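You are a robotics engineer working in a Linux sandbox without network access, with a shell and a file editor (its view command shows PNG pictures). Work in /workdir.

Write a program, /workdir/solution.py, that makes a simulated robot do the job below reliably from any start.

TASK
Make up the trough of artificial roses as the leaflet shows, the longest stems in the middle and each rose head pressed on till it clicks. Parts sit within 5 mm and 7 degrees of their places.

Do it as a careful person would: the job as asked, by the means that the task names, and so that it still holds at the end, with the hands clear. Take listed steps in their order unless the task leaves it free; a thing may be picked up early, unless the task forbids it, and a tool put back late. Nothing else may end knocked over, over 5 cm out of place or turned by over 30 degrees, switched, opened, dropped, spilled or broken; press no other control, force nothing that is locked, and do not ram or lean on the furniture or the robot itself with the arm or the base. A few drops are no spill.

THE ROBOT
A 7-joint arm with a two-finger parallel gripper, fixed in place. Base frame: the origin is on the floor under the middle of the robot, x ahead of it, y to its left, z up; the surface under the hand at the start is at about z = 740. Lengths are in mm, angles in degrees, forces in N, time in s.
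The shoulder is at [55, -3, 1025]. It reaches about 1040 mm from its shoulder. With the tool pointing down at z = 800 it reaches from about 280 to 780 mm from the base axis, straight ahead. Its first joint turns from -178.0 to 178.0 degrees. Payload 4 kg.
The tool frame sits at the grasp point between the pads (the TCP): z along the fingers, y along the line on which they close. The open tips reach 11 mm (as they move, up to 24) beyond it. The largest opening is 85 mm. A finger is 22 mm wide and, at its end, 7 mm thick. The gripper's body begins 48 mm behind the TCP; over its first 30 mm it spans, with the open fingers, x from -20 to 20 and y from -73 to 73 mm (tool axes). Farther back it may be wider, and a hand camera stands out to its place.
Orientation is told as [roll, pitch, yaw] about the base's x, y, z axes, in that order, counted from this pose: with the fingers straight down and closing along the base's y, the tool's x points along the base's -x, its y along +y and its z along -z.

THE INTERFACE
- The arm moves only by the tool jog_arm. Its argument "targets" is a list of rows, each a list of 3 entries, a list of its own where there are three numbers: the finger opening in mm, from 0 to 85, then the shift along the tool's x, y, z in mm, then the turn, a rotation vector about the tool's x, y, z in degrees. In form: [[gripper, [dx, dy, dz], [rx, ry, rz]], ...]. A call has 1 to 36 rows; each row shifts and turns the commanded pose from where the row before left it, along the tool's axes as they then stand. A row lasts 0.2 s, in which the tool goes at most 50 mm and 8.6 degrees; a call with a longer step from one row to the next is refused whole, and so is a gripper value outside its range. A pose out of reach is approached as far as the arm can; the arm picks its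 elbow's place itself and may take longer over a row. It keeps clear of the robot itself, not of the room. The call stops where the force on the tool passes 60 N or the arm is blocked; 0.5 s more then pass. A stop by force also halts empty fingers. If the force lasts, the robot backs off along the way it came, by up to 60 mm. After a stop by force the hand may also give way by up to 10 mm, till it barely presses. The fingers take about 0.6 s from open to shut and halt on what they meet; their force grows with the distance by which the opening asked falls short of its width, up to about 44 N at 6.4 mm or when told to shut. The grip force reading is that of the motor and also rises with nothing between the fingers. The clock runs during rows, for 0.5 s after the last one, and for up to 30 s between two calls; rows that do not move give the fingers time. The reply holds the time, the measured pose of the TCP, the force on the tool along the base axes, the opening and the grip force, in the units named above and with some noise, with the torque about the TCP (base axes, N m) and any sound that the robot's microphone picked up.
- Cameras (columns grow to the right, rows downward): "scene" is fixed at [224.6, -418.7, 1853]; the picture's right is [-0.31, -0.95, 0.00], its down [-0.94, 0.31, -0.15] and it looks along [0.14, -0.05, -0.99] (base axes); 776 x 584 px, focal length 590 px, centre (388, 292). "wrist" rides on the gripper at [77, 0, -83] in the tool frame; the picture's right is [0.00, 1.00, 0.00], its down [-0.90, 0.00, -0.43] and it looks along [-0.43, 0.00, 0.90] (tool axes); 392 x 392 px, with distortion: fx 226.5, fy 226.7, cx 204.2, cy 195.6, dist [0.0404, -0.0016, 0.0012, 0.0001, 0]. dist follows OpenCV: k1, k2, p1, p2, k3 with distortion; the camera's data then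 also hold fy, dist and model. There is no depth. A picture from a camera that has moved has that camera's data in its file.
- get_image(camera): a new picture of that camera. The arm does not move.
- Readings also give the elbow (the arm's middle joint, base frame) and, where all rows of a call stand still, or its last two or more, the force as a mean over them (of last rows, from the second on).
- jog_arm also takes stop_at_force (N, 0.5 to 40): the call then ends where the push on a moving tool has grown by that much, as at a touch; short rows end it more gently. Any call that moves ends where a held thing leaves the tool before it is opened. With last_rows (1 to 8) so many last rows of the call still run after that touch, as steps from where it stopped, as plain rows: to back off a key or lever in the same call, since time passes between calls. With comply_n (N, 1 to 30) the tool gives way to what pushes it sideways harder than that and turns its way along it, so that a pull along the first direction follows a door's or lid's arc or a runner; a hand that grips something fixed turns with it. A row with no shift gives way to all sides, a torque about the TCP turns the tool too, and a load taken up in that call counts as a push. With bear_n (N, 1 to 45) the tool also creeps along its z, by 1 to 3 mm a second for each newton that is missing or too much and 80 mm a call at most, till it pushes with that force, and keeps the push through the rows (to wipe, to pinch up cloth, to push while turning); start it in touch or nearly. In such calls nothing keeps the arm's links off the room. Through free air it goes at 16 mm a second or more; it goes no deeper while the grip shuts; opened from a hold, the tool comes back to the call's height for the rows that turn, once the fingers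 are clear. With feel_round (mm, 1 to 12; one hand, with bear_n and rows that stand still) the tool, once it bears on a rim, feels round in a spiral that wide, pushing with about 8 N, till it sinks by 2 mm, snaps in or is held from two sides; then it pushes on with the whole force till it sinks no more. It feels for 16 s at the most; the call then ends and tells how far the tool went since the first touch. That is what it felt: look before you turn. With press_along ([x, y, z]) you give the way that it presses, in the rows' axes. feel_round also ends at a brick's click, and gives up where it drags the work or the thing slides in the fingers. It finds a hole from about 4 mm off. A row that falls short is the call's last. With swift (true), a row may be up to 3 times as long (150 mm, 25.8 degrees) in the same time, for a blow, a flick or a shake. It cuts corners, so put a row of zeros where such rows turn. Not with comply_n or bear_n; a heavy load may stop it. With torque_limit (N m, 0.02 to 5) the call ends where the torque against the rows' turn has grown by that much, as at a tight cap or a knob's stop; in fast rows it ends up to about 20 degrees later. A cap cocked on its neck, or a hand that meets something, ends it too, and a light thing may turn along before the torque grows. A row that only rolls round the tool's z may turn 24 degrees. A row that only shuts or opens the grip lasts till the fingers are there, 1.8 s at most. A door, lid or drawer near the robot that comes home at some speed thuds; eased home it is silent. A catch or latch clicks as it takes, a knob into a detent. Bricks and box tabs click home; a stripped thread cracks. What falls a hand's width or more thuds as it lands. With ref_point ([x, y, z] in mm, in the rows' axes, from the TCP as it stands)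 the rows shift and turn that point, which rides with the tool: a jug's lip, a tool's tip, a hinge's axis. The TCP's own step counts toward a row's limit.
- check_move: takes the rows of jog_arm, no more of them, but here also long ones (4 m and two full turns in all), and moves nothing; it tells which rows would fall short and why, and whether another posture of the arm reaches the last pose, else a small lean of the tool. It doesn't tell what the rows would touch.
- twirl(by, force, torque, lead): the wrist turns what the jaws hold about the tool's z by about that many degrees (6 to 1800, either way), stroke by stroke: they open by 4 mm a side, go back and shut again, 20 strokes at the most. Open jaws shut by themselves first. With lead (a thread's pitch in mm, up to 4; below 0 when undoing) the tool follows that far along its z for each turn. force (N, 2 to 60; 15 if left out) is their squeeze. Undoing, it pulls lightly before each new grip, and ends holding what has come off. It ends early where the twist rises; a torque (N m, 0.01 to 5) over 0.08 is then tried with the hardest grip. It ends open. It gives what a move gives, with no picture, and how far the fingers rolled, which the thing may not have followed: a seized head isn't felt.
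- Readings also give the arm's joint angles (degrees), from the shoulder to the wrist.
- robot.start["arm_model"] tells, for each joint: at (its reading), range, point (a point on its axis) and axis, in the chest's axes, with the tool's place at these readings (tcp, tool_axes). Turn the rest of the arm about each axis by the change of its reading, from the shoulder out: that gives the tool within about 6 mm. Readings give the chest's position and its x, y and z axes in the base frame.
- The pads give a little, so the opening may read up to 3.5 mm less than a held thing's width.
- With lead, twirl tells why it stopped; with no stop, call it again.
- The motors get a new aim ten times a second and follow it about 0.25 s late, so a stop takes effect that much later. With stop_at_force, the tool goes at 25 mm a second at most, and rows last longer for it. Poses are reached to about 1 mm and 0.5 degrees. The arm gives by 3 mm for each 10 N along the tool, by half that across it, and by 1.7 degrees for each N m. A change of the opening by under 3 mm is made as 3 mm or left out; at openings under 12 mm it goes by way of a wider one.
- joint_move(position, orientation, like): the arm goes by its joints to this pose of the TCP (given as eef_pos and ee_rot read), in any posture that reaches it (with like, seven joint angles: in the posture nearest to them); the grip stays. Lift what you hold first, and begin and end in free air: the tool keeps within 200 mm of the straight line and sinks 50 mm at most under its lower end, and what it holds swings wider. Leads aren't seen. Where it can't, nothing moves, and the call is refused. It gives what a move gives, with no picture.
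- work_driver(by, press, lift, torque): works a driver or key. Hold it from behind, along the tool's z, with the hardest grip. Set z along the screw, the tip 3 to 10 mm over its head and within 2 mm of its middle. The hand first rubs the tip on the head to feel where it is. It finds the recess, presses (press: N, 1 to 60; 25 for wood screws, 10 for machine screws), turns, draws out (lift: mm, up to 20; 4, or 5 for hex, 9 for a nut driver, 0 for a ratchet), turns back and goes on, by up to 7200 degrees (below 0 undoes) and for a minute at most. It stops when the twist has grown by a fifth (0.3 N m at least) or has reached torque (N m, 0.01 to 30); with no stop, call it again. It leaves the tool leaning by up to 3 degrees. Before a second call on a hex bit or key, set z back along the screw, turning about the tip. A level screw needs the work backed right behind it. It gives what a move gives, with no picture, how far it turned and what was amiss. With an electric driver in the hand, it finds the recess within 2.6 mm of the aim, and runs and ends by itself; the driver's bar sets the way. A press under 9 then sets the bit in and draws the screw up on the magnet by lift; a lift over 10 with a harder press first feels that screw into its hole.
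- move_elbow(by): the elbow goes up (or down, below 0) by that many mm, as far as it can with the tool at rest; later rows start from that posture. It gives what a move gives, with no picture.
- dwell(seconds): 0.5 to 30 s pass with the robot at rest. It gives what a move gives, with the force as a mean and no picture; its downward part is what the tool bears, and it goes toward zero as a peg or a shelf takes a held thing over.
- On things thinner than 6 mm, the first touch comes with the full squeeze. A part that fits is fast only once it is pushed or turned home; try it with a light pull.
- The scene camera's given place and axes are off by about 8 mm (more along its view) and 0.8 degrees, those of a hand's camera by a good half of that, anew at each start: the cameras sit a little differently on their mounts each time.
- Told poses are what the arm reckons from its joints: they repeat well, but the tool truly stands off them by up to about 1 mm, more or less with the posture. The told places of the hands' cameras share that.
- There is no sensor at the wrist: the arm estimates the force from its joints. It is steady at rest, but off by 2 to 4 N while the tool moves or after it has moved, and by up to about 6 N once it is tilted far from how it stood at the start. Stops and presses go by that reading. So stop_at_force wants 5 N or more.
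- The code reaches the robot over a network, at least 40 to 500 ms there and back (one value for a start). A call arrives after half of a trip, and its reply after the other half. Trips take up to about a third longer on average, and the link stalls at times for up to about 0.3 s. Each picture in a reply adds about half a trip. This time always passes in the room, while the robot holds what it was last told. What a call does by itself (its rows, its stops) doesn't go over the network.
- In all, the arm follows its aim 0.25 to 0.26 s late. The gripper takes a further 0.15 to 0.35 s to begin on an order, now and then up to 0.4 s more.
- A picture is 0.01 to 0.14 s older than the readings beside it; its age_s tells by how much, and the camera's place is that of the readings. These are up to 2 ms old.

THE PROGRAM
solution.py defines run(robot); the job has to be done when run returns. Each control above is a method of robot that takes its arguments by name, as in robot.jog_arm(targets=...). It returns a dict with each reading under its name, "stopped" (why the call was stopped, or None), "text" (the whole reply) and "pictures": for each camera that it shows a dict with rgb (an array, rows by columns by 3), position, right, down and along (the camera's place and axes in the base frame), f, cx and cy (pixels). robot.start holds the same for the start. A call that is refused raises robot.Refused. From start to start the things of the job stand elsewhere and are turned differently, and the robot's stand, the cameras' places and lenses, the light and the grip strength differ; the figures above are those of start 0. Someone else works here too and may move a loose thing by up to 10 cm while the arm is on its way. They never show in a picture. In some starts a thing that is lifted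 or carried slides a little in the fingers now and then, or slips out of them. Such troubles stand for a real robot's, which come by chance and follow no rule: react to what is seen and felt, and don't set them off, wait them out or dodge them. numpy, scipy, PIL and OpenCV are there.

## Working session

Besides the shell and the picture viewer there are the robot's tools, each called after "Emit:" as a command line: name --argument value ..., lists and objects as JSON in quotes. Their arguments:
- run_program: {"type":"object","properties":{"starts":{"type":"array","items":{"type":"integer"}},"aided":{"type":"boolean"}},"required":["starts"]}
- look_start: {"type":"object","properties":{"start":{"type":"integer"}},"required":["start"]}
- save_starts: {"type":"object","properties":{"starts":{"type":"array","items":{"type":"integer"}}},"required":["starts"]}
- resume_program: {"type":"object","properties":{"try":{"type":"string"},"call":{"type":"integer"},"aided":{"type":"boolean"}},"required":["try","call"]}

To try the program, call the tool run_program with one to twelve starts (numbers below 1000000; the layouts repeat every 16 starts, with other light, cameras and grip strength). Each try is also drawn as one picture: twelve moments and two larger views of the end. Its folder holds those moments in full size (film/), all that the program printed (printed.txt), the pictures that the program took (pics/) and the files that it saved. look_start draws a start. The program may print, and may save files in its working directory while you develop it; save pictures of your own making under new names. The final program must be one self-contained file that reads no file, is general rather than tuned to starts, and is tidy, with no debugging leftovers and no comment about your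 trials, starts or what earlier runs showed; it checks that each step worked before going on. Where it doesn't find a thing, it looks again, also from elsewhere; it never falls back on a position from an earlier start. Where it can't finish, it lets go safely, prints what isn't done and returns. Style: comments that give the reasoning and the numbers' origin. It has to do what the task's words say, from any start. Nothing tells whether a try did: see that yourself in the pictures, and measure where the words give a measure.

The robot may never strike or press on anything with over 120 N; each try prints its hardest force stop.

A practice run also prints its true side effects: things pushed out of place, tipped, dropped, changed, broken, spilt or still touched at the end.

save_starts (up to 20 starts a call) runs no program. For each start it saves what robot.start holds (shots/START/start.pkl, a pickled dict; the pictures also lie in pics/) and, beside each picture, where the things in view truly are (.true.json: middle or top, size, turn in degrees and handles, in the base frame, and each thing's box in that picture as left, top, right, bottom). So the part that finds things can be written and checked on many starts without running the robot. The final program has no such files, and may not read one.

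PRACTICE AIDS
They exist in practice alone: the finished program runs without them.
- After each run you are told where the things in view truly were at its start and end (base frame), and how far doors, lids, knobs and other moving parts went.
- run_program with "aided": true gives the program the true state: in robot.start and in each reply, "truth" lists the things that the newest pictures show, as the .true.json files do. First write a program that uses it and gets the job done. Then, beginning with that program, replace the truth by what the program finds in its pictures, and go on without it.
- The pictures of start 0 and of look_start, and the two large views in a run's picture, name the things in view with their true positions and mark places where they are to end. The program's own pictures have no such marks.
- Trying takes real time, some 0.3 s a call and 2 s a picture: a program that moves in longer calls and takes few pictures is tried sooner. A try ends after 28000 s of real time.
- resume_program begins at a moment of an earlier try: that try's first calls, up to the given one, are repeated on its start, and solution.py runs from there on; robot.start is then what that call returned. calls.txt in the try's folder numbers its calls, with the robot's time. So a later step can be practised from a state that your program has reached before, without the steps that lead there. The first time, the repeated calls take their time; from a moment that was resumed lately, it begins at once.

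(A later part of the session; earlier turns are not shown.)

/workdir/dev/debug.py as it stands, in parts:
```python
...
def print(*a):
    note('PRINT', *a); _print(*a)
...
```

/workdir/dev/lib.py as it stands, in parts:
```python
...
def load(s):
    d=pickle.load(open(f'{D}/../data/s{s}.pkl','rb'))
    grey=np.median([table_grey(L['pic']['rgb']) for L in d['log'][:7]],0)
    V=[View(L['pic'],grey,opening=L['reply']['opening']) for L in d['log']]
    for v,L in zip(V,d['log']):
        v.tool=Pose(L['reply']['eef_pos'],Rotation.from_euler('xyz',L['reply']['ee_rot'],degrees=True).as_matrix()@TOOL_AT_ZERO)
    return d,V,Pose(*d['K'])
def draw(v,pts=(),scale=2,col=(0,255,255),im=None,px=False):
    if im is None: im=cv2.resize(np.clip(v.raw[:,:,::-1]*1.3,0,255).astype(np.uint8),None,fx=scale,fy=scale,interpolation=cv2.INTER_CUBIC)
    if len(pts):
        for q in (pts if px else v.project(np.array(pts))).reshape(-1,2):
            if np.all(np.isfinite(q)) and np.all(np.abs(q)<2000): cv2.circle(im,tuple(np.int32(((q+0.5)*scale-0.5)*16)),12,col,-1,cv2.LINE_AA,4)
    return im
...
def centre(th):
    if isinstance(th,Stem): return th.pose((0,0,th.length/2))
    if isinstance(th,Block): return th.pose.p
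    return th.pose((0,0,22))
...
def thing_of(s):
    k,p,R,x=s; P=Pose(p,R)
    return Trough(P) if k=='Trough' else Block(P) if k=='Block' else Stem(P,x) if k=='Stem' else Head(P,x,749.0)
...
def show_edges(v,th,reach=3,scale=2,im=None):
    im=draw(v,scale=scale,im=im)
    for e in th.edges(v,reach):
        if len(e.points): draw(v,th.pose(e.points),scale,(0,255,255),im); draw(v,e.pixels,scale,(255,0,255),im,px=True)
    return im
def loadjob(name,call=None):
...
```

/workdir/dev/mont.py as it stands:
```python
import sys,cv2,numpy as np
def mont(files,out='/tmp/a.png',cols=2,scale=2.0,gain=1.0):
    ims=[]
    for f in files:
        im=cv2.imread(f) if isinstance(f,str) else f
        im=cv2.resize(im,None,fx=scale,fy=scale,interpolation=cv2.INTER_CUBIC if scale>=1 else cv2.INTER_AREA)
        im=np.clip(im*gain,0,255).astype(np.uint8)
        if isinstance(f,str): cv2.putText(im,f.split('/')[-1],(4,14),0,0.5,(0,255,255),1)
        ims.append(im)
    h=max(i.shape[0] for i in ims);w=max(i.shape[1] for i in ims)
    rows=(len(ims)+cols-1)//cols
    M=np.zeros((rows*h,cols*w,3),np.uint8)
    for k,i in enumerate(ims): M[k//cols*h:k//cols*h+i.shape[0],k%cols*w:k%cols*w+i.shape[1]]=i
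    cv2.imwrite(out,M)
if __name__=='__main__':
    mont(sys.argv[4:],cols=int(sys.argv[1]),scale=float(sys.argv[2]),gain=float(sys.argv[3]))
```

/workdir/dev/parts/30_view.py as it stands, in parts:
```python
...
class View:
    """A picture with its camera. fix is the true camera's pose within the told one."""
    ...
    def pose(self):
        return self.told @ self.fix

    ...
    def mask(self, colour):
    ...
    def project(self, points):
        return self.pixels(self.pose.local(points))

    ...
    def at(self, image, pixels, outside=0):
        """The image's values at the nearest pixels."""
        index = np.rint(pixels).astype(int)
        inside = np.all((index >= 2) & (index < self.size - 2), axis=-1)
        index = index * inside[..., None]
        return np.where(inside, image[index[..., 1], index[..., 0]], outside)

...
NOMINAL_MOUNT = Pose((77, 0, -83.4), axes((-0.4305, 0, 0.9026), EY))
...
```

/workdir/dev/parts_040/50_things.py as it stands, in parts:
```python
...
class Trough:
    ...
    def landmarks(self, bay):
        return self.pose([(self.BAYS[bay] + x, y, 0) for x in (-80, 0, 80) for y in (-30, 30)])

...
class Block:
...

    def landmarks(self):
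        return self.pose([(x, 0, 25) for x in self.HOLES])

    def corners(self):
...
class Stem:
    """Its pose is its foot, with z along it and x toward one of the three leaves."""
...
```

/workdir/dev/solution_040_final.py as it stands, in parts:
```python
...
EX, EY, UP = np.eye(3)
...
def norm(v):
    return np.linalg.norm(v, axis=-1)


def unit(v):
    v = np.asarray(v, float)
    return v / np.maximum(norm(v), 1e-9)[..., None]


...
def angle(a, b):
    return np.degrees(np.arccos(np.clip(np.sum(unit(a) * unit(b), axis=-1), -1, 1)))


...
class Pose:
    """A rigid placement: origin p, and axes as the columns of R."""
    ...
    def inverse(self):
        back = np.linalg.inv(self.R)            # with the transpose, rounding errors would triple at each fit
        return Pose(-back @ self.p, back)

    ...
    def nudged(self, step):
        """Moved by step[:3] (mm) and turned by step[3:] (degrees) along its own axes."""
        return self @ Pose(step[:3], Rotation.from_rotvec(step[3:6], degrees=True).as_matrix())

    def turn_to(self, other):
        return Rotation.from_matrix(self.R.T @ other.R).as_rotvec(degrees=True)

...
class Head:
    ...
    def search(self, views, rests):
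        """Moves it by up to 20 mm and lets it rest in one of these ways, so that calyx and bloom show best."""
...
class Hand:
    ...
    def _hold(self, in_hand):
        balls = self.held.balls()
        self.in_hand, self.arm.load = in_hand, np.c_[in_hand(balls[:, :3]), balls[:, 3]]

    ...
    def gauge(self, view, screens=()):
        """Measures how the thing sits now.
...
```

Emit:
resume_program --try "040_start146" --call 359 --aided true

```text
start 146: the program ran to its end; ended at 526 s after 1 calls; force stops 0; side effects: rose stem is still touched; picture: runs/044_start146/film.png
truly, at the start (base frame, mm): moss block middle [472.0, -214.0, 774.0], turned 24.0 degrees; moss block middle [683.0, -510.0, 765.0], turned -119.0 degrees; short stem middle [600.0, -42.0, 815.0], turned -135.0 degrees; medium stem middle [656.0, -96.0, 831.0], turned -135.0 degrees; long stem middle [660.0, -208.0, 845.0], turned -135.0 degrees; long stem middle [603.0, -149.0, 846.0], turned -135.0 degrees; medium stem middle [713.0, -153.0, 831.0], turned -135.0 degrees; short stem middle [547.0, -95.0, 815.0], turned -135.0 degrees; yellow rose head middle [290.0, -460.0, 787.0], turned -135.0 degrees; pink rose head middle [293.0, -569.0, 787.0], turned -135.0 degrees; white rose head middle [233.0, -403.0, 787.0], turned -135.0 degrees; white rose head middle [237.0, -513.0, 787.0], turned -135.0 degrees; pink rose head middle [180.0, -456.0, 787.0], turned -135.0 degrees; yellow rose head middle [346.0, -516.0, 787.0], turned -135.0 degrees; flower trough middle [521.0, -380.0, 772.0], turned -135.0 degrees; flower kit board middle [484.0, -343.0, 758.0], turned -135.0 degrees
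truly, at the end (base frame, mm): moss block middle [574.0, -325.0, 782.0], turned -135.0 degrees; moss block middle [465.0, -435.0, 782.0], turned -135.0 degrees; short stem middle [426.0, -475.0, 835.0], turned 153.0 degrees; medium stem middle [462.0, -432.0, 850.0], turned 40.0 degrees; long stem middle [513.0, -381.0, 912.0], turned 40.0 degrees; long stem middle [603.0, -149.0, 846.0], turned -135.0 degrees; medium stem middle [574.0, -329.0, 850.0], turned 175.0 degrees; short stem middle [611.0, -292.0, 835.0], turned -170.0 degrees; yellow rose head middle [290.0, -460.0, 787.0], turned -135.0 degrees; pink rose head middle [293.0, -569.0, 787.0], turned -135.0 degrees; white rose head middle [233.0, -403.0, 787.0], turned -135.0 degrees; white rose head middle [237.0, -513.0, 787.0], turned -135.0 degrees; pink rose head middle [180.0, -456.0, 787.0], turned -135.0 degrees; yellow rose head middle [346.0, -516.0, 787.0], turned -135.0 degrees; flower trough middle [521.0, -380.0, 772.0], turned -135.0 degrees; flower kit board middle [484.0, -343.0, 758.0], turned -135.0 degrees
{'eef_pos': [497.6, -381.1, 996.3], 'ee_rot': [6.6, 3.5, -155.3], 'opening': 6.9, 'force': [-0.8, 1.0, 1.2]}
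short stem [426.0, -475.0, 835.0] 153.0 0 [773.0, 898.0]
medium stem [462.0, -432.0, 850.0] 40.0 0 [773.0, 928.0]
long stem [513.0, -381.0, 912.0] 40.0 10 [817.0, 1008.0]
long stem [603.0, -149.0, 846.0] -135.0 2 [752.0, 939.0]
medium stem [574.0, -329.0, 850.0] 175.0 0 [773.0, 928.0]
short stem [611.0, -292.0, 835.0] -170.0 0 [773.0, 898.0]
```

Emit:
resume_program --try "040_start146" --call 361 --aided true

```text
start 146: the program ran to its end; ended at 528 s after 1 calls; force stops 0; side effects: rose stem is still touched; picture: runs/045_start146/film.png
truly, at the start (base frame, mm): moss block middle [472.0, -214.0, 774.0], turned 24.0 degrees; moss block middle [683.0, -510.0, 765.0], turned -119.0 degrees; short stem middle [600.0, -42.0, 815.0], turned -135.0 degrees; medium stem middle [656.0, -96.0, 831.0], turned -135.0 degrees; long stem middle [660.0, -208.0, 845.0], turned -135.0 degrees; long stem middle [603.0, -149.0, 846.0], turned -135.0 degrees; medium stem middle [713.0, -153.0, 831.0], turned -135.0 degrees; short stem middle [547.0, -95.0, 815.0], turned -135.0 degrees; yellow rose head middle [290.0, -460.0, 787.0], turned -135.0 degrees; pink rose head middle [293.0, -569.0, 787.0], turned -135.0 degrees; white rose head middle [233.0, -403.0, 787.0], turned -135.0 degrees; white rose head middle [237.0, -513.0, 787.0], turned -135.0 degrees; pink rose head middle [180.0, -456.0, 787.0], turned -135.0 degrees; yellow rose head middle [346.0, -516.0, 787.0], turned -135.0 degrees; flower trough middle [521.0, -380.0, 772.0], turned -135.0 degrees; flower kit board middle [484.0, -343.0, 758.0], turned -135.0 degrees
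truly, at the end (base frame, mm): moss block middle [574.0, -325.0, 782.0], turned -135.0 degrees; moss block middle [465.0, -435.0, 782.0], turned -135.0 degrees; short stem middle [426.0, -475.0, 835.0], turned 153.0 degrees; medium stem middle [462.0, -432.0, 850.0], turned 40.0 degrees; long stem middle [528.0, -362.0, 907.0], turned 46.0 degrees; long stem middle [603.0, -149.0, 846.0], turned -135.0 degrees; medium stem middle [574.0, -329.0, 850.0], turned 175.0 degrees; short stem middle [611.0, -292.0, 835.0], turned -170.0 degrees; yellow rose head middle [290.0, -460.0, 787.0], turned -135.0 degrees; pink rose head middle [293.0, -569.0, 787.0], turned -135.0 degrees; white rose head middle [233.0, -403.0, 787.0], turned -135.0 degrees; white rose head middle [237.0, -513.0, 787.0], turned -135.0 degrees; pink rose head middle [180.0, -456.0, 787.0], turned -135.0 degrees; yellow rose head middle [346.0, -516.0, 787.0], turned -135.0 degrees; flower trough middle [521.0, -380.0, 772.0], turned -135.0 degrees; flower kit board middle [484.0, -343.0, 758.0], turned -135.0 degrees
{'eef_pos': [541.1, -358.3, 991.8], 'ee_rot': [0.3, -15.0, -149.7], 'opening': 6.9, 'force': [-1.0, 0.1, 0.9]}
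short stem [426.0, -475.0, 835.0] 153.0 0 [773.0, 898.0]
medium stem [462.0, -432.0, 850.0] 40.0 0 [773.0, 928.0]
long stem [528.0, -362.0, 907.0] 46.0 10 [812.0, 1003.0]
long stem [603.0, -149.0, 846.0] -135.0 2 [752.0, 939.0]
medium stem [574.0, -329.0, 850.0] 175.0 0 [773.0, 928.0]
short stem [611.0, -292.0, 835.0] -170.0 0 [773.0, 898.0]
```

```bash
cd /workdir && cp dev/solution_040_final.py solution.py
```

```text
(no output)
```

```bash
cd /workdir && grep -n "=====\|gauge\|lower\|grip " runs/041_start146/notes.txt | sed -n '/plant_stem [23]/,/press_head/p' | head -30; grep -h "gauge.*stem err" runs/03[2-9]*/notes.txt runs/041*/notes.txt | wc -l; grep "gauge.*stem err" runs/03[2-9]*/notes.txt runs/041*/notes.txt | python3 -c "
import sys,re
for l in sys.stdin:
    m=re.search(r't([\d.]+)/(\d+) q([\d.]+) tip moved \[([^\]]*)\]',l); v=[float(x) for x in m.group(4).split()]
    if max(map(abs,v))>3.5 or abs(float(m.group(1))-int(m.group(2)))>2.5: print(l.strip()[5:])
" | head -60
```

```text
94:[300|p76] ===== plant_stem 2 clock 455.6
95:[300|p76] grip long stem 0.0 (array([  0.,   0., 171.]), 15) (34,) 0.0s
96:[300|p76] grip long stem 0.0 (array([  0.,   0., 171.]), 15) (34,) 0.0s
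98:[309|p78] grip long stem 0.0 (array([  0.,   0., 171.]), 15) (34,) 0.0s
100:[320|p80] gauge 43 long stem err[-2.8 -1.8 -1.1] t0.4/0 q0.90 tip moved [0.4 0.2 0.7] [-0.1  0.1  0. ]
101:[322|p81] gauge 44 long stem err[-2.1 -2.1  2.4] t0.2/0 q1.00 tip moved [-0.4 -0.1 -2.7] [ 0.1  0.1 -0. ]
103:[333|p84] lower left 2.5 force [-0.3  0.   5.9]
106:[342|p86] ===== plant_stem 3 clock 520.6
107:[342|p86] grip long stem 0.0 (array([  0.,   0., 171.]), 15) (34,) 0.0s
109:[348|p88] grip long stem 0.0 (array([  0.,   0., 171.]), 15) (34,) 0.0s
111:[357|p90] gauge 49 long stem err[0.7 4.2 1.7] t0.3/0 q1.00 tip moved [ 0.3  0.2 -2.1] [-0.1  0.2  0. ]
112:[359|p91] gauge 50 long stem err[-0.   4.3 -0.9] t0.1/0 q0.90 tip moved [-0.2 -0.3  2.3] [ 0.1 -0.2 -0. ]
114:[363|p92] lower left -0.7 force [ 0.1 -0.9  2.6]
117:[374|p94] ===== press_head 0 clock 565.3
365
032_start119/notes.txt:[165|p43] gauge 17 short stem err[ 2.3 -6.6 -0.9] t0.2/3 q0.89 tip moved [-0.3 -0.4  1.4] [ 0.2 -0.2 -0.1]
032_start119/notes.txt:[167|p44] gauge 18 short stem err[ 2.2 -6.4 -1.7] t0.2/3 q0.89 tip moved [ 0.1 -0.   0.1] [-0.  0.  0.]
032_start120/notes.txt:[197|p50] gauge 23 short stem err[ 5.  -2.5 -0.2] t0.2/4 q0.71 tip moved [ 1.1 -0.3  3.9] [ 0.1 -0.  -0. ]
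032_start120/notes.txt:[199|p51] gauge 24 short stem err[ 3.8 -2.9  9.9] t0.5/4 q0.88 tip moved [ -3.6   0.1 -10. ] [-0.  -0.2  0. ]
032_start120/notes.txt:[206|p53] gauge 26 short stem err[ 4.8 -2.4  1. ] t0.3/4 q0.75 tip moved [ 3.3 -0.5  8.9] [ 0.2  0.2 -0. ]
032_start120/notes.txt:[208|p54] gauge 27 short stem err[ 4.1 -2.3  1. ] t0.2/4 q0.79 tip moved [0.  0.3 0.1] [-0.1  0.   0. ]
032_start123/notes.txt:[269|p67] gauge 36 medium stem err[ 0.7 -2.8  1. ] t0.1/0 q0.76 tip moved [ 1.2 -0.7  4. ] [ 0.2 -0.  -0.1]
032_start127/notes.txt:[153|p44] gauge 19 short stem err[0.4 4.1 4.5] t0.6/1 q0.88 tip moved [-0.3  0.2 -3.8] [-0.1  0.2  0. ]
032_start129/notes.txt:[159|p45] gauge 17 short stem err[ 2.3 -4.5  0.9] t0.1/3 q0.89 tip moved [-0.9  0.  -2.2] [ 0.  -0.1 -0. ]
032_start129/notes.txt:[162|p46] gauge 18 short stem err[ 2.4 -5.2 -0.8] t0.1/3 q0.89 tip moved [ 0.4 -0.   2.2] [-0.  -0.1  0. ]
033_start101/notes.txt:[245|p68] gauge 29 short stem err[-8.5  4.2  5.3] t0.3/0 q1.00 tip moved [-0.9 -0.1 -7.7] [ 0.   0.1 -0.1]
033_start101/notes.txt:[264|p72] gauge 31 short stem err[-2.4  4.6  0. ] t0.3/1 q0.80 tip moved [0.8 0.  7.6] [-0.  -0.1  0. ]
033_start103/notes.txt:[548|p154] gauge 49 medium stem err[-17.3  -3.7  15.6] t0.3/7 q0.30 tip moved [ 0. -0.  0.] [-0.  0. -0.]
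033_start103/notes.txt:[550|p155] gauge 50 medium stem err[-17.1  -3.8  15.4] t0.2/8 q0.30 tip moved [-0.  0.  0.] [ 0. -0. -0.]
033_start103/notes.txt:[569|p159] gauge 52 medium stem err[-16.   -3.3  14.3] t1.2/7 q0.50 tip moved [1.3 0.7 1. ] [-0.1 -0.   0.3]
033_start103/notes.txt:[571|p160] gauge 53 medium stem err[-16.   -3.4  13.8] t0.0/7 q0.30 tip moved [ 0. -0.  0.] [-0. -0. -0.]
033_start103/notes.txt:[592|p164] gauge 55 medium stem err[-14.   -3.4  10.3] t0.5/3 q0.77 tip moved [ 7.  -0.4  0.5] [ 0.1  0.  -0.4]
033_start103/notes.txt:[594|p165] gauge 56 medium stem err[-11.8  -3.2   8.8] t0.3/4 q0.57 tip moved [ 0.4 -0.   2.6] [ 0.  -0.1  0.2]
033_start103/notes.txt:[611|p169] gauge 58 medium stem err[-12.3  -3.    8.9] t0.5/3 q0.58 tip moved [-3.7 -0.1 -0.6] [ 0.   0.  -0.2]
033_start103/notes.txt:[613|p170] gauge 59 medium stem err[-12.2  -3.9   9.4] t0.4/3 q0.60 tip moved [-0.2 -0.1 -0.1] [ 0.  -0.   0.1]
033_start103/notes.txt:[634|p175] gauge 62 medium stem err[-10.6  -3.2   5.2] t0.3/1 q0.72 tip moved [ 8.3 -0.   2.9] [-0.   0.  -0.1]
033_start104/notes.txt:[532|p131] gauge 57 long stem err[ 6.4 -0.6 -1.9] t0.3/0 q0.95 tip moved [2.2 0.1 4.4] [-0.  0.  0.]
033_start105/notes.txt:[348|p91] gauge 35 medium stem err[-4.2  0.7  1.3] t0.4/0 q0.96 tip moved [-0.5 -0.3 -3.9] [ 0.1  0.2 -0. ]
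033_start107/notes.txt:[256|p73] gauge 18 short stem err[ 1.5 -5.3 -1.3] t0.2/3 q0.88 tip moved [ 0.1 -0.1  2.5] [ 0.1 -0.2 -0. ]
033_start107/notes.txt:[259|p74] gauge 19 short stem err[ 1.5 -6.2 -0.9] t0.1/3 q0.88 tip moved [ 0.   0.1 -0.4] [-0.  0.  0.]
033_start109/notes.txt:[273|p78] gauge 22 short stem err[ 2.6 -3.2  3.4] t0.1/1 q1.00 tip moved [-1.6  0.1 -4. ] [-0.  -0.1  0. ]
033_start112/notes.txt:[243|p68] gauge 23 short stem err[-1.3 -4.2  3.1] t0.2/0 q1.00 tip moved [-1.  -0.3 -3.6] [ 0.1  0.  -0. ]
033_start112/notes.txt:[283|p76] gauge 29 short stem err[ 3.5 -2.8  0.6] t0.2/3 q0.88 tip moved [ 0.2 -0.   0.8] [ 0. -0. -0.]
033_start112/notes.txt:[285|p77] gauge 30 short stem err[ 3.7 -3.2  0.4] t0.2/3 q0.88 tip moved [-0.   0.2 -0.1] [-0.1  0.   0. ]
034_start100/notes.txt:[294|p82] gauge 25 short stem err[-2.6 -2.3 -0.7] t0.2/3 q0.87 tip moved [0.6 0.1 2.2] [-0.1 -0.   0. ]
034_start100/notes.txt:[297|p83] gauge 26 short stem err[-2.3 -2.5 -1. ] t0.2/3 q0.78 tip moved [0.  0.2 0.1] [-0.1  0.   0. ]
034_start100/notes.txt:[502|p124] gauge 53 long stem err[0.3 3.6 2.7] t0.4/0 q1.00 tip moved [-0.1  0.4 -5. ] [-0.2  0.3  0. ]
034_start100/notes.txt:[541|p132] gauge 59 long stem err[ 0.1 -4.1 -2.5] t0.3/0 q1.02 tip moved [0.8 0.  4.6] [0.  0.  0.1]
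034_start100/notes.txt:[544|p133] gauge 60 long stem err[-3.5 -3.  -0.7] t0.2/0 q1.00 tip moved [-0.5  0.1 -4.3] [-0.  -0.   0.1]
034_start106/notes.txt:[332|p90] gauge 25 short stem err[4.6 2.2 3.5] t0.1/0 q0.88 tip moved [-0.8 -0.2 -4. ] [ 0.1  0.1 -0. ]
034_start106/notes.txt:[334|p91] gauge 26 short stem err[ 4.2  2.6 -1. ] t0.1/0 q1.00 tip moved [0.9 0.3 4.1] [-0.1 -0.1  0. ]
034_start111/notes.txt:[363|p103] gauge 38 medium stem err[-5.5 -0.1  1.3] t0.4/0 q0.93 tip moved [ 1.  -0.1  4.4] [ 0.  -0.1 -0. ]
034_start111/notes.txt:[479|p127] gauge 56 long stem err[-4.2 -1.5  3.2] t0.2/0 q1.00 tip moved [-0.3  0.4 -4. ] [-0.2  0.2  0. ]
034_start130/notes.txt:[416|p108] gauge 40 medium stem err[-4.1 -2.4  0.8] t0.1/3 q0.90 tip moved [-0.4 -0.1 -1.4] [ 0. -0. -0.]
037_start137/notes.txt:[143|p41] gauge 17 short stem err[-3.1 -3.6 -1.6] t0.2/3 q0.87 tip moved [-0.4 -0.1  0.6] [ 0.2 -0.2 -0.1]
041_start146/notes.txt:[178|p48] gauge 19 short stem err[ 3.9 -1.5  3.4] t0.3/1 q1.00 tip moved [-0.8 -0.2 -4.5] [ 0.1  0.1 -0. ]
```

```bash
cd /workdir && grep -n "PIVOTS" dev/parts/*.py; sed -n '/^def grip_at/,/^def /p' dev/parts/50_things.py | head -20; cat > /tmp/g146.py <<'E'
import sys; sys.path.insert(0,'/workdir/dev')
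from lib import *
import json
from PIL import Image
d,V41,job=loadjob('041_start146',300); L=d['log'][-1]; F=d['fits'][43]; hand=job.hand
def view(f,op=6.9):
    j=json.load(open(f+'.json')); j['rgb']=np.array(Image.open(f+'.png').convert('RGB'))
    v=View(j,L['grey'],Pose(*L['fix']),op); v.tool=v.told@NOMINAL_MOUNT.inverse(); return v
hand.gripped=Pose(*F['in_hand']); hand.held=Stem(Pose(),185); hand.origin=Pose(); hand._hold(hand.gripped)
print(hand.gripped.p,hand.gripped.z)
if __name__=='__main__':
  ims=[]
  for n in (350,353,370,372,390,392,408,410,417,419,427,429,527,529):
    if n==527: hand._hold(hand.gripped)
    v=view(f'/workdir/runs/040_start146/pics/{n}_wrist'); q=hand.gauge(v)
    D=hand.in_hand.p-hand.gripped.p; ax=hand.gripped.z
    print(n,f'q{q:.2f} up {D@ax:.1f} across {D@np.cross(EY,ax):.1f} turn',Pose().turn_to(hand.in_hand@hand.gripped.inverse()).round(1))
    ims.append(show_edges(v,hand.held,3,3)[300:720,500:700])
  mont(ims,cols=7,scale=1.2)
E
python3 /tmp/g146.py
```

```text
dev/parts/50_things.py:154:    PIVOTS = (0, -7, 7, -14, 14, -21, 21)       # how it may have turned between the pads
dev/parts/50_things.py:274:    BLUR, PIVOTS = 1, (0,)
dev/parts/50_things.py:475:    BLUR, PIVOTS = 0.5, (0,)
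dev/parts/60_job.py:215:        for pivot, slide in itertools.product(thing.PIVOTS, (0, 8)):
dev/parts/60_job.py:217:            agreed = fit(thing, [view], (12, 8, 5, 3, 3, 2), (across, 0.7, 4, 0.7, 0.4 * len(thing.PIVOTS), 0.7), hang)
def grip_at(point, spin, lean, beyond=0.0):
    """The tool's pose in a thing's frame, with the point between the fingers, beyond the TCP.

    The tool leans from the thing's z toward the side spin, and has the camera on that side.
    """
    side, cos, sin = heading(spin), np.cos(np.radians(lean)), np.sin(np.radians(lean))
    R = axes(-cos * UP - sin * side, cos * side - sin * UP)
    return Pose(point - beyond * R[:, 2], R)


def grips_across(thing, heights, leans, depths):
[ 44.25805671   0.         165.1733163 ] [-0.25881905 -0.         -0.96592583]
350 q0.91 up 0.9 across 0.3 turn [-0.1 -0.1  0. ]
353 q1.00 up 2.1 across 0.0 turn [ 0.  0. -0.]
370 q0.76 up -0.5 across 0.0 turn [ 0.1 -0.  -0. ]
372 q0.79 up 1.2 across 0.1 turn [-0. -0.  0.]
390 q0.58 up 0.0 across 0.0 turn [-0.1 -0.   0. ]
392 q0.70 up -1.9 across 0.0 turn [-0.1 -0.   0. ]
408 q0.67 up -7.9 across 0.1 turn [-0.3 -0.   0.1]
410 q0.65 up -5.0 across -0.0 turn [-0.3 -0.   0.1]
417 q0.68 up -8.7 across 0.0 turn [-0.3 -0.   0.1]
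419 q0.65 up -5.0 across 0.0 turn [-0.3 -0.   0.1]
427 q0.57 up -0.1 across 0.1 turn [-0.9 -0.   0.2]
429 q0.67 up -10.2 across 0.0 turn [-0.4 -0.   0.1]
527 q1.00 up -0.2 across -0.0 turn [-0.1  0.   0. ]
529 q0.90 up -0.2 across -0.0 turn [-0.  0.  0.]
```

View /tmp/a.png

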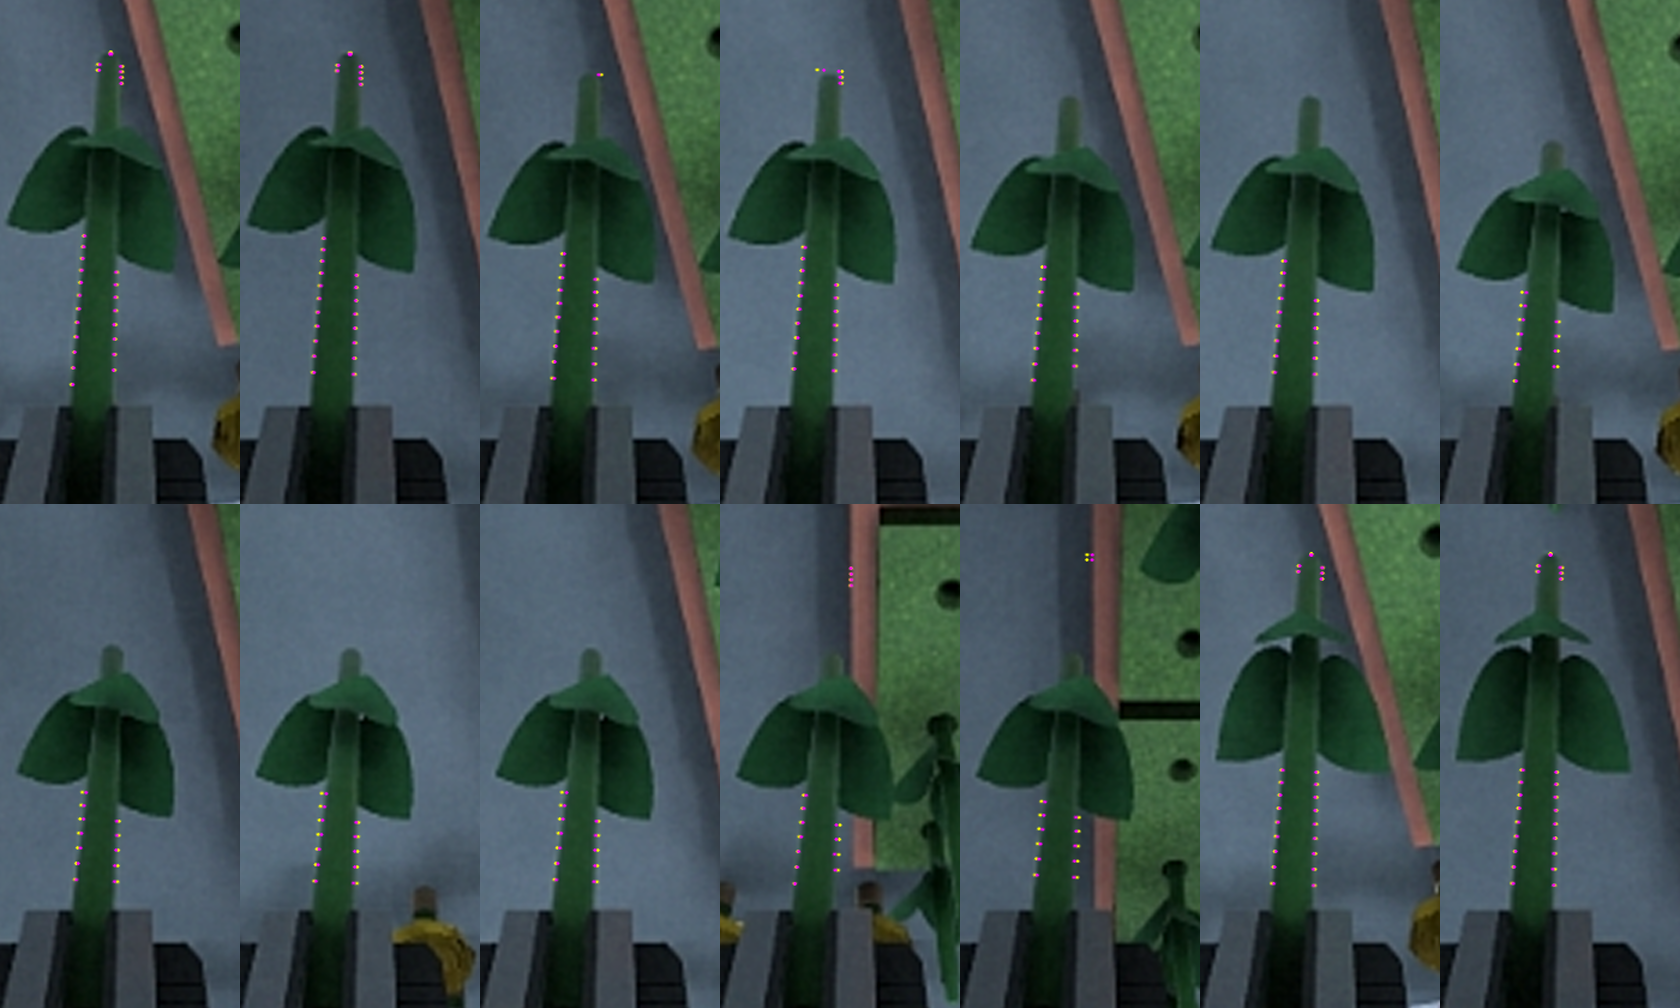

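```bash
cd /workdir && python3 - <<'E'
p='dev/parts/50_things.py'; s=open(p).read()
old='''    def landmarks(self):
        return self.pose([(0, 0, z) for z in (40, 100, self.length - 5)])
'''
new='''    def sag(self, view, in_hand):
        """How far it has turned about the pads' axis, in degrees, judged by where its green ends.

        A slide takes the foot farther from the fingers, so one that shows nearer has turned. Blur
        and a slight tilt may take 3 px off the green.
        """
        pivots = np.arange(0, -15, -0.25)
        ends = np.array([view.tool.nudged((0, 0, 0, 0, pivot, 0))(in_hand((0, 0, 1))) for pivot in pivots])
        pixels = view.project(ends)
        green = np.any([view.at(view.mask("green"), pixels + (aside, 0), True) for aside in (-2, 0, 2)], axis=0)
        first = green.argmax()
        return pivots[first] if norm(pixels[first] - pixels[0]) > 3 else 0.0

'''+old
assert s.count(old)==1; open(p,'w').write(s.replace(old,new))
E
cat > /tmp/gall.py <<'E'
import sys; sys.path.insert(0,'/workdir/dev')
from lib import *
out=[]
for f in sorted(glob.glob('/workdir/runs/0[34]*/log.pkl')):
    name=f.split('/')[-2]
    try: d=pickle.load(open(f,'rb'))
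    except Exception: continue
    last=None
    for k,F in enumerate(d['fits']):
        if 'held' in F and F['held'][0][0]=='Stem':
            l=d['log'][F['views'][0]]
            if 'zeros' not in l: continue
            out.append(dict(name=name,k=k,F={x:F[x] for x in ('in_hand','held')},l={x:l[x] for x in ('pic','fix','grey','zeros','screws','truth')},op=l['reply']['opening'],n=F['views'][0]))
pickle.dump(out,open('/tmp/gall.pkl','wb')); print(len(out))
E
python3 /tmp/gall.py
cat > /tmp/gtest.py <<'E'
import sys; sys.path.insert(0,'/workdir/dev')
from lib import *
G=pickle.load(open('/tmp/gall.pkl','rb')); prev=None; ims=[]; N=0; D=[]
for g in G:
    l=g['l']; v=View(l['pic'],l['grey'],Pose(*l['fix']),g['op']); v.told=Pose().nudged(l['zeros']@l['screws'])@v.told; v.tool=v.told@NOMINAL_MOUNT.inverse()
    ih=Pose(*g['F']['in_hand']); s=thing_of(g['F']['held'][0])
    if prev is None or prev['name']!=g['name'] or prev['F']['held'][0][3]!=s.length or g['n']-prev['n']>5: gripped=ih
    prev=g
    sag=s.sag(v,gripped); s.pose=v.tool@gripped
    T=[t for t in l['truth'] or [] if 'stem' in t['name']]; t=min(T,key=lambda t:norm(centre(s)-t['centre'])) if T else None
    new=v.tool.nudged((0,0,0,0,sag,0))@gripped
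    if sag or (t and t['tilt']>2):
        print(g['name'],g['k'],s.name,'lean',round(angle(gripped.z,-UP)),'sag',sag,'tilt',round(angle(new.z,UP),1),'true',t and t['tilt'])
        im=draw(v,[s.pose.p],2,(0,0,255)); draw(v,[new.p],2,(0,255,255),im); c=np.int32(v.project(s.pose.p)*2); y=max(c[1]-40,0)
        im=im[y:y+200,c[0]-60:c[0]+60].copy(); cv2.putText(im,str(len(ims)),(2,12),0,0.4,(0,255,255)); ims.append(im)
print(len(G),len(ims)); mont(ims[:60],cols=15,scale=1)
E
python3 /tmp/gtest.py | cat -n
```

```text
507
     1	031_start112 27 short stem lean 15 sag 0.0 tilt 0.5 true 3
     2	031_start112 39 medium stem lean 15 sag 0.0 tilt 0.4 true 3
     3	032_start119 17 short stem lean 15 sag 0.0 tilt 0.1 true 3
     4	032_start119 18 short stem lean 15 sag 0.0 tilt 0.1 true 3
     5	032_start120 23 short stem lean 15 sag -1.5 tilt 1.3 true 4
     6	032_start120 24 short stem lean 15 sag -1.5 tilt 1.7 true 4
     7	032_start120 26 short stem lean 15 sag -1.5 tilt 1.5 true 4
     8	032_start120 27 short stem lean 15 sag -1.5 tilt 1.6 true 4
     9	032_start129 17 short stem lean 15 sag 0.0 tilt 0.1 true 3
    10	032_start129 18 short stem lean 15 sag 0.0 tilt 0.1 true 3
    11	033_start103 49 medium stem lean 70 sag 0.0 tilt 0.3 true 7
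    12	033_start103 50 medium stem lean 70 sag 0.0 tilt 0.2 true 8
    13	033_start103 52 medium stem lean 70 sag 0.0 tilt 0.9 true 7
    14	033_start103 53 medium stem lean 70 sag 0.0 tilt 0.3 true 7
    15	033_start103 55 medium stem lean 70 sag 0.0 tilt 0.5 true 3
    16	033_start103 56 medium stem lean 70 sag 0.0 tilt 0.2 true 4
    17	033_start103 58 medium stem lean 70 sag 0.0 tilt 0.5 true 3
    18	033_start103 59 medium stem lean 70 sag 0.0 tilt 0.2 true 3
    19	033_start107 18 short stem lean 15 sag 0.0 tilt 0.1 true 3
    20	033_start107 19 short stem lean 15 sag 0.0 tilt 0.1 true 3
    21	033_start112 29 short stem lean 15 sag 0.0 tilt 0.2 true 3
    22	033_start112 30 short stem lean 15 sag 0.0 tilt 0.2 true 3
    23	034_start100 25 short stem lean 15 sag 0.0 tilt 0.1 true 3
    24	034_start100 26 short stem lean 15 sag 0.0 tilt 0.1 true 3
    25	034_start130 39 medium stem lean 15 sag -1.5 tilt 1.4 true 3
    26	034_start130 40 medium stem lean 15 sag -1.5 tilt 1.6 true 3
    27	034_start130 42 medium stem lean 15 sag -1.5 tilt 1.4 true 2
    28	037_start137 17 short stem lean 15 sag 0.0 tilt 0.1 true 3
    29	507 28
```

View /tmp/a.png

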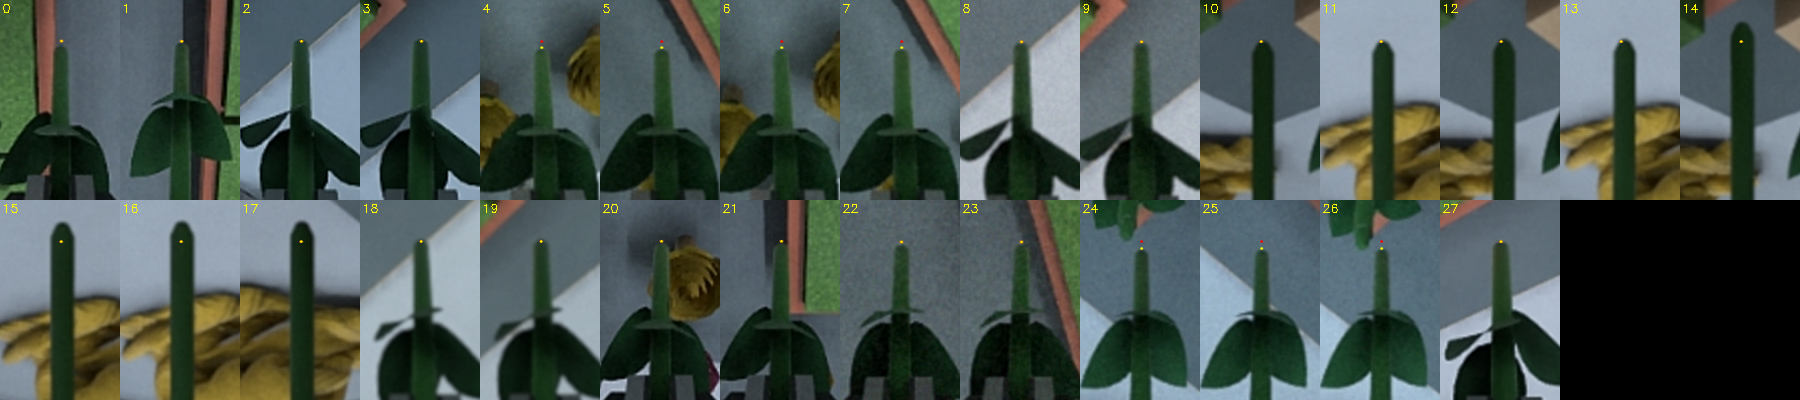

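```bash
cd /workdir && cat > /tmp/gtest2.py <<'E'
import sys; sys.path.insert(0,'/workdir/dev')
from lib import *
G=pickle.load(open('/tmp/gall.pkl','rb')); prev=None; D=[]
for g in G:
    l=g['l']; v=View(l['pic'],l['grey'],Pose(*l['fix']),g['op']); v.told=Pose().nudged(l['zeros']@l['screws'])@v.told; v.tool=v.told@NOMINAL_MOUNT.inverse()
    ih=Pose(*g['F']['in_hand']); s=thing_of(g['F']['held'][0])
    if prev is None or prev['name']!=g['name'] or prev['F']['held'][0][3]!=s.length or g['n']-prev['n']>5: gripped=ih
    prev=g; s.pose=v.tool@gripped
    T=[t for t in l['truth'] or [] if 'stem' in t['name']]; t=min(T,key=lambda t:norm(centre(s)-t['centre'])) if T else None
    foot=v.project(s.pose.p); way=unit(foot-v.project(s.pose((0,0,20))))
    st=np.arange(-20,20,0.25); px=foot+st[:,None]*way
    green=np.any([v.at(v.mask('green'),px+(a,0),True) for a in (-2,0,2)],axis=0)
    end=st[np.argmin(green)] if not green.all() else np.nan
    D.append((round(angle(gripped.z,-UP)),s.length,t['tilt'] if t else -1,end,(centre(s)[2]-t['centre'][2]) if t else np.nan))
D=np.array(D)
for lean in (15,None):
    for tilt in (-1,0,1,2,3,4):
        m=((D[:,0]==15) if lean else (D[:,0]!=15))&(D[:,2]==tilt)&np.isfinite(D[:,3])
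        if m.any(): print(lean,tilt,m.sum(),np.percentile(D[m,3],[0,2,10,50,90,100]).round(1),'down',np.nanpercentile(D[m,4],[0,10,50,90,100]).round(1) if tilt>=0 else '')
print(np.isnan(D[:,3]).sum())
E
python3 /tmp/gtest2.py
```

```text
15 0 176 [-1.  -0.4  0.4  1.8  2.8  4.8] down [-2.2 -1.1 -0.1  1.   4. ]
15 1 166 [-1.2 -0.8  0.   1.2  2.5  5. ] down [-2.2 -1.   0.1  1.1  5.8]
15 2 16 [-3.5 -3.3 -2.6  0.4  1.   1.5] down [-1.5 -0.9 -0.1  0.9  2.1]
15 3 15 [-3.5 -3.5 -3.2 -0.5  1.2  1.2] down [-1.4 -1.1 -0.2  1.5  1.6]
15 4 4 [-3.2 -3.2 -3.2 -3.2 -3.2 -3.2] down [3.3 3.4 3.9 4.  4. ]
None 0 78 [-4.2 -3.2 -1.2  1.   3.   6. ] down [-1.3 -0.7  0.4  1.8  2.2]
None 1 30 [-2.  -1.6 -0.6  0.8  3.4 19. ] down [-0.8 -0.4  0.5  1.7 14.1]
None 2 2 [-2. -2. -2. -2. -2. -2.] down [0.6 0.6 0.7 0.8 0.8]
None 3 3 [ 9.   9.   9.2 10.  10.  10. ] down [14.8 14.8 14.9 15.1 15.1]
None 4 1 [9. 9. 9. 9. 9. 9.] down [14.5 14.5 14.5 14.5 14.5]
12
```

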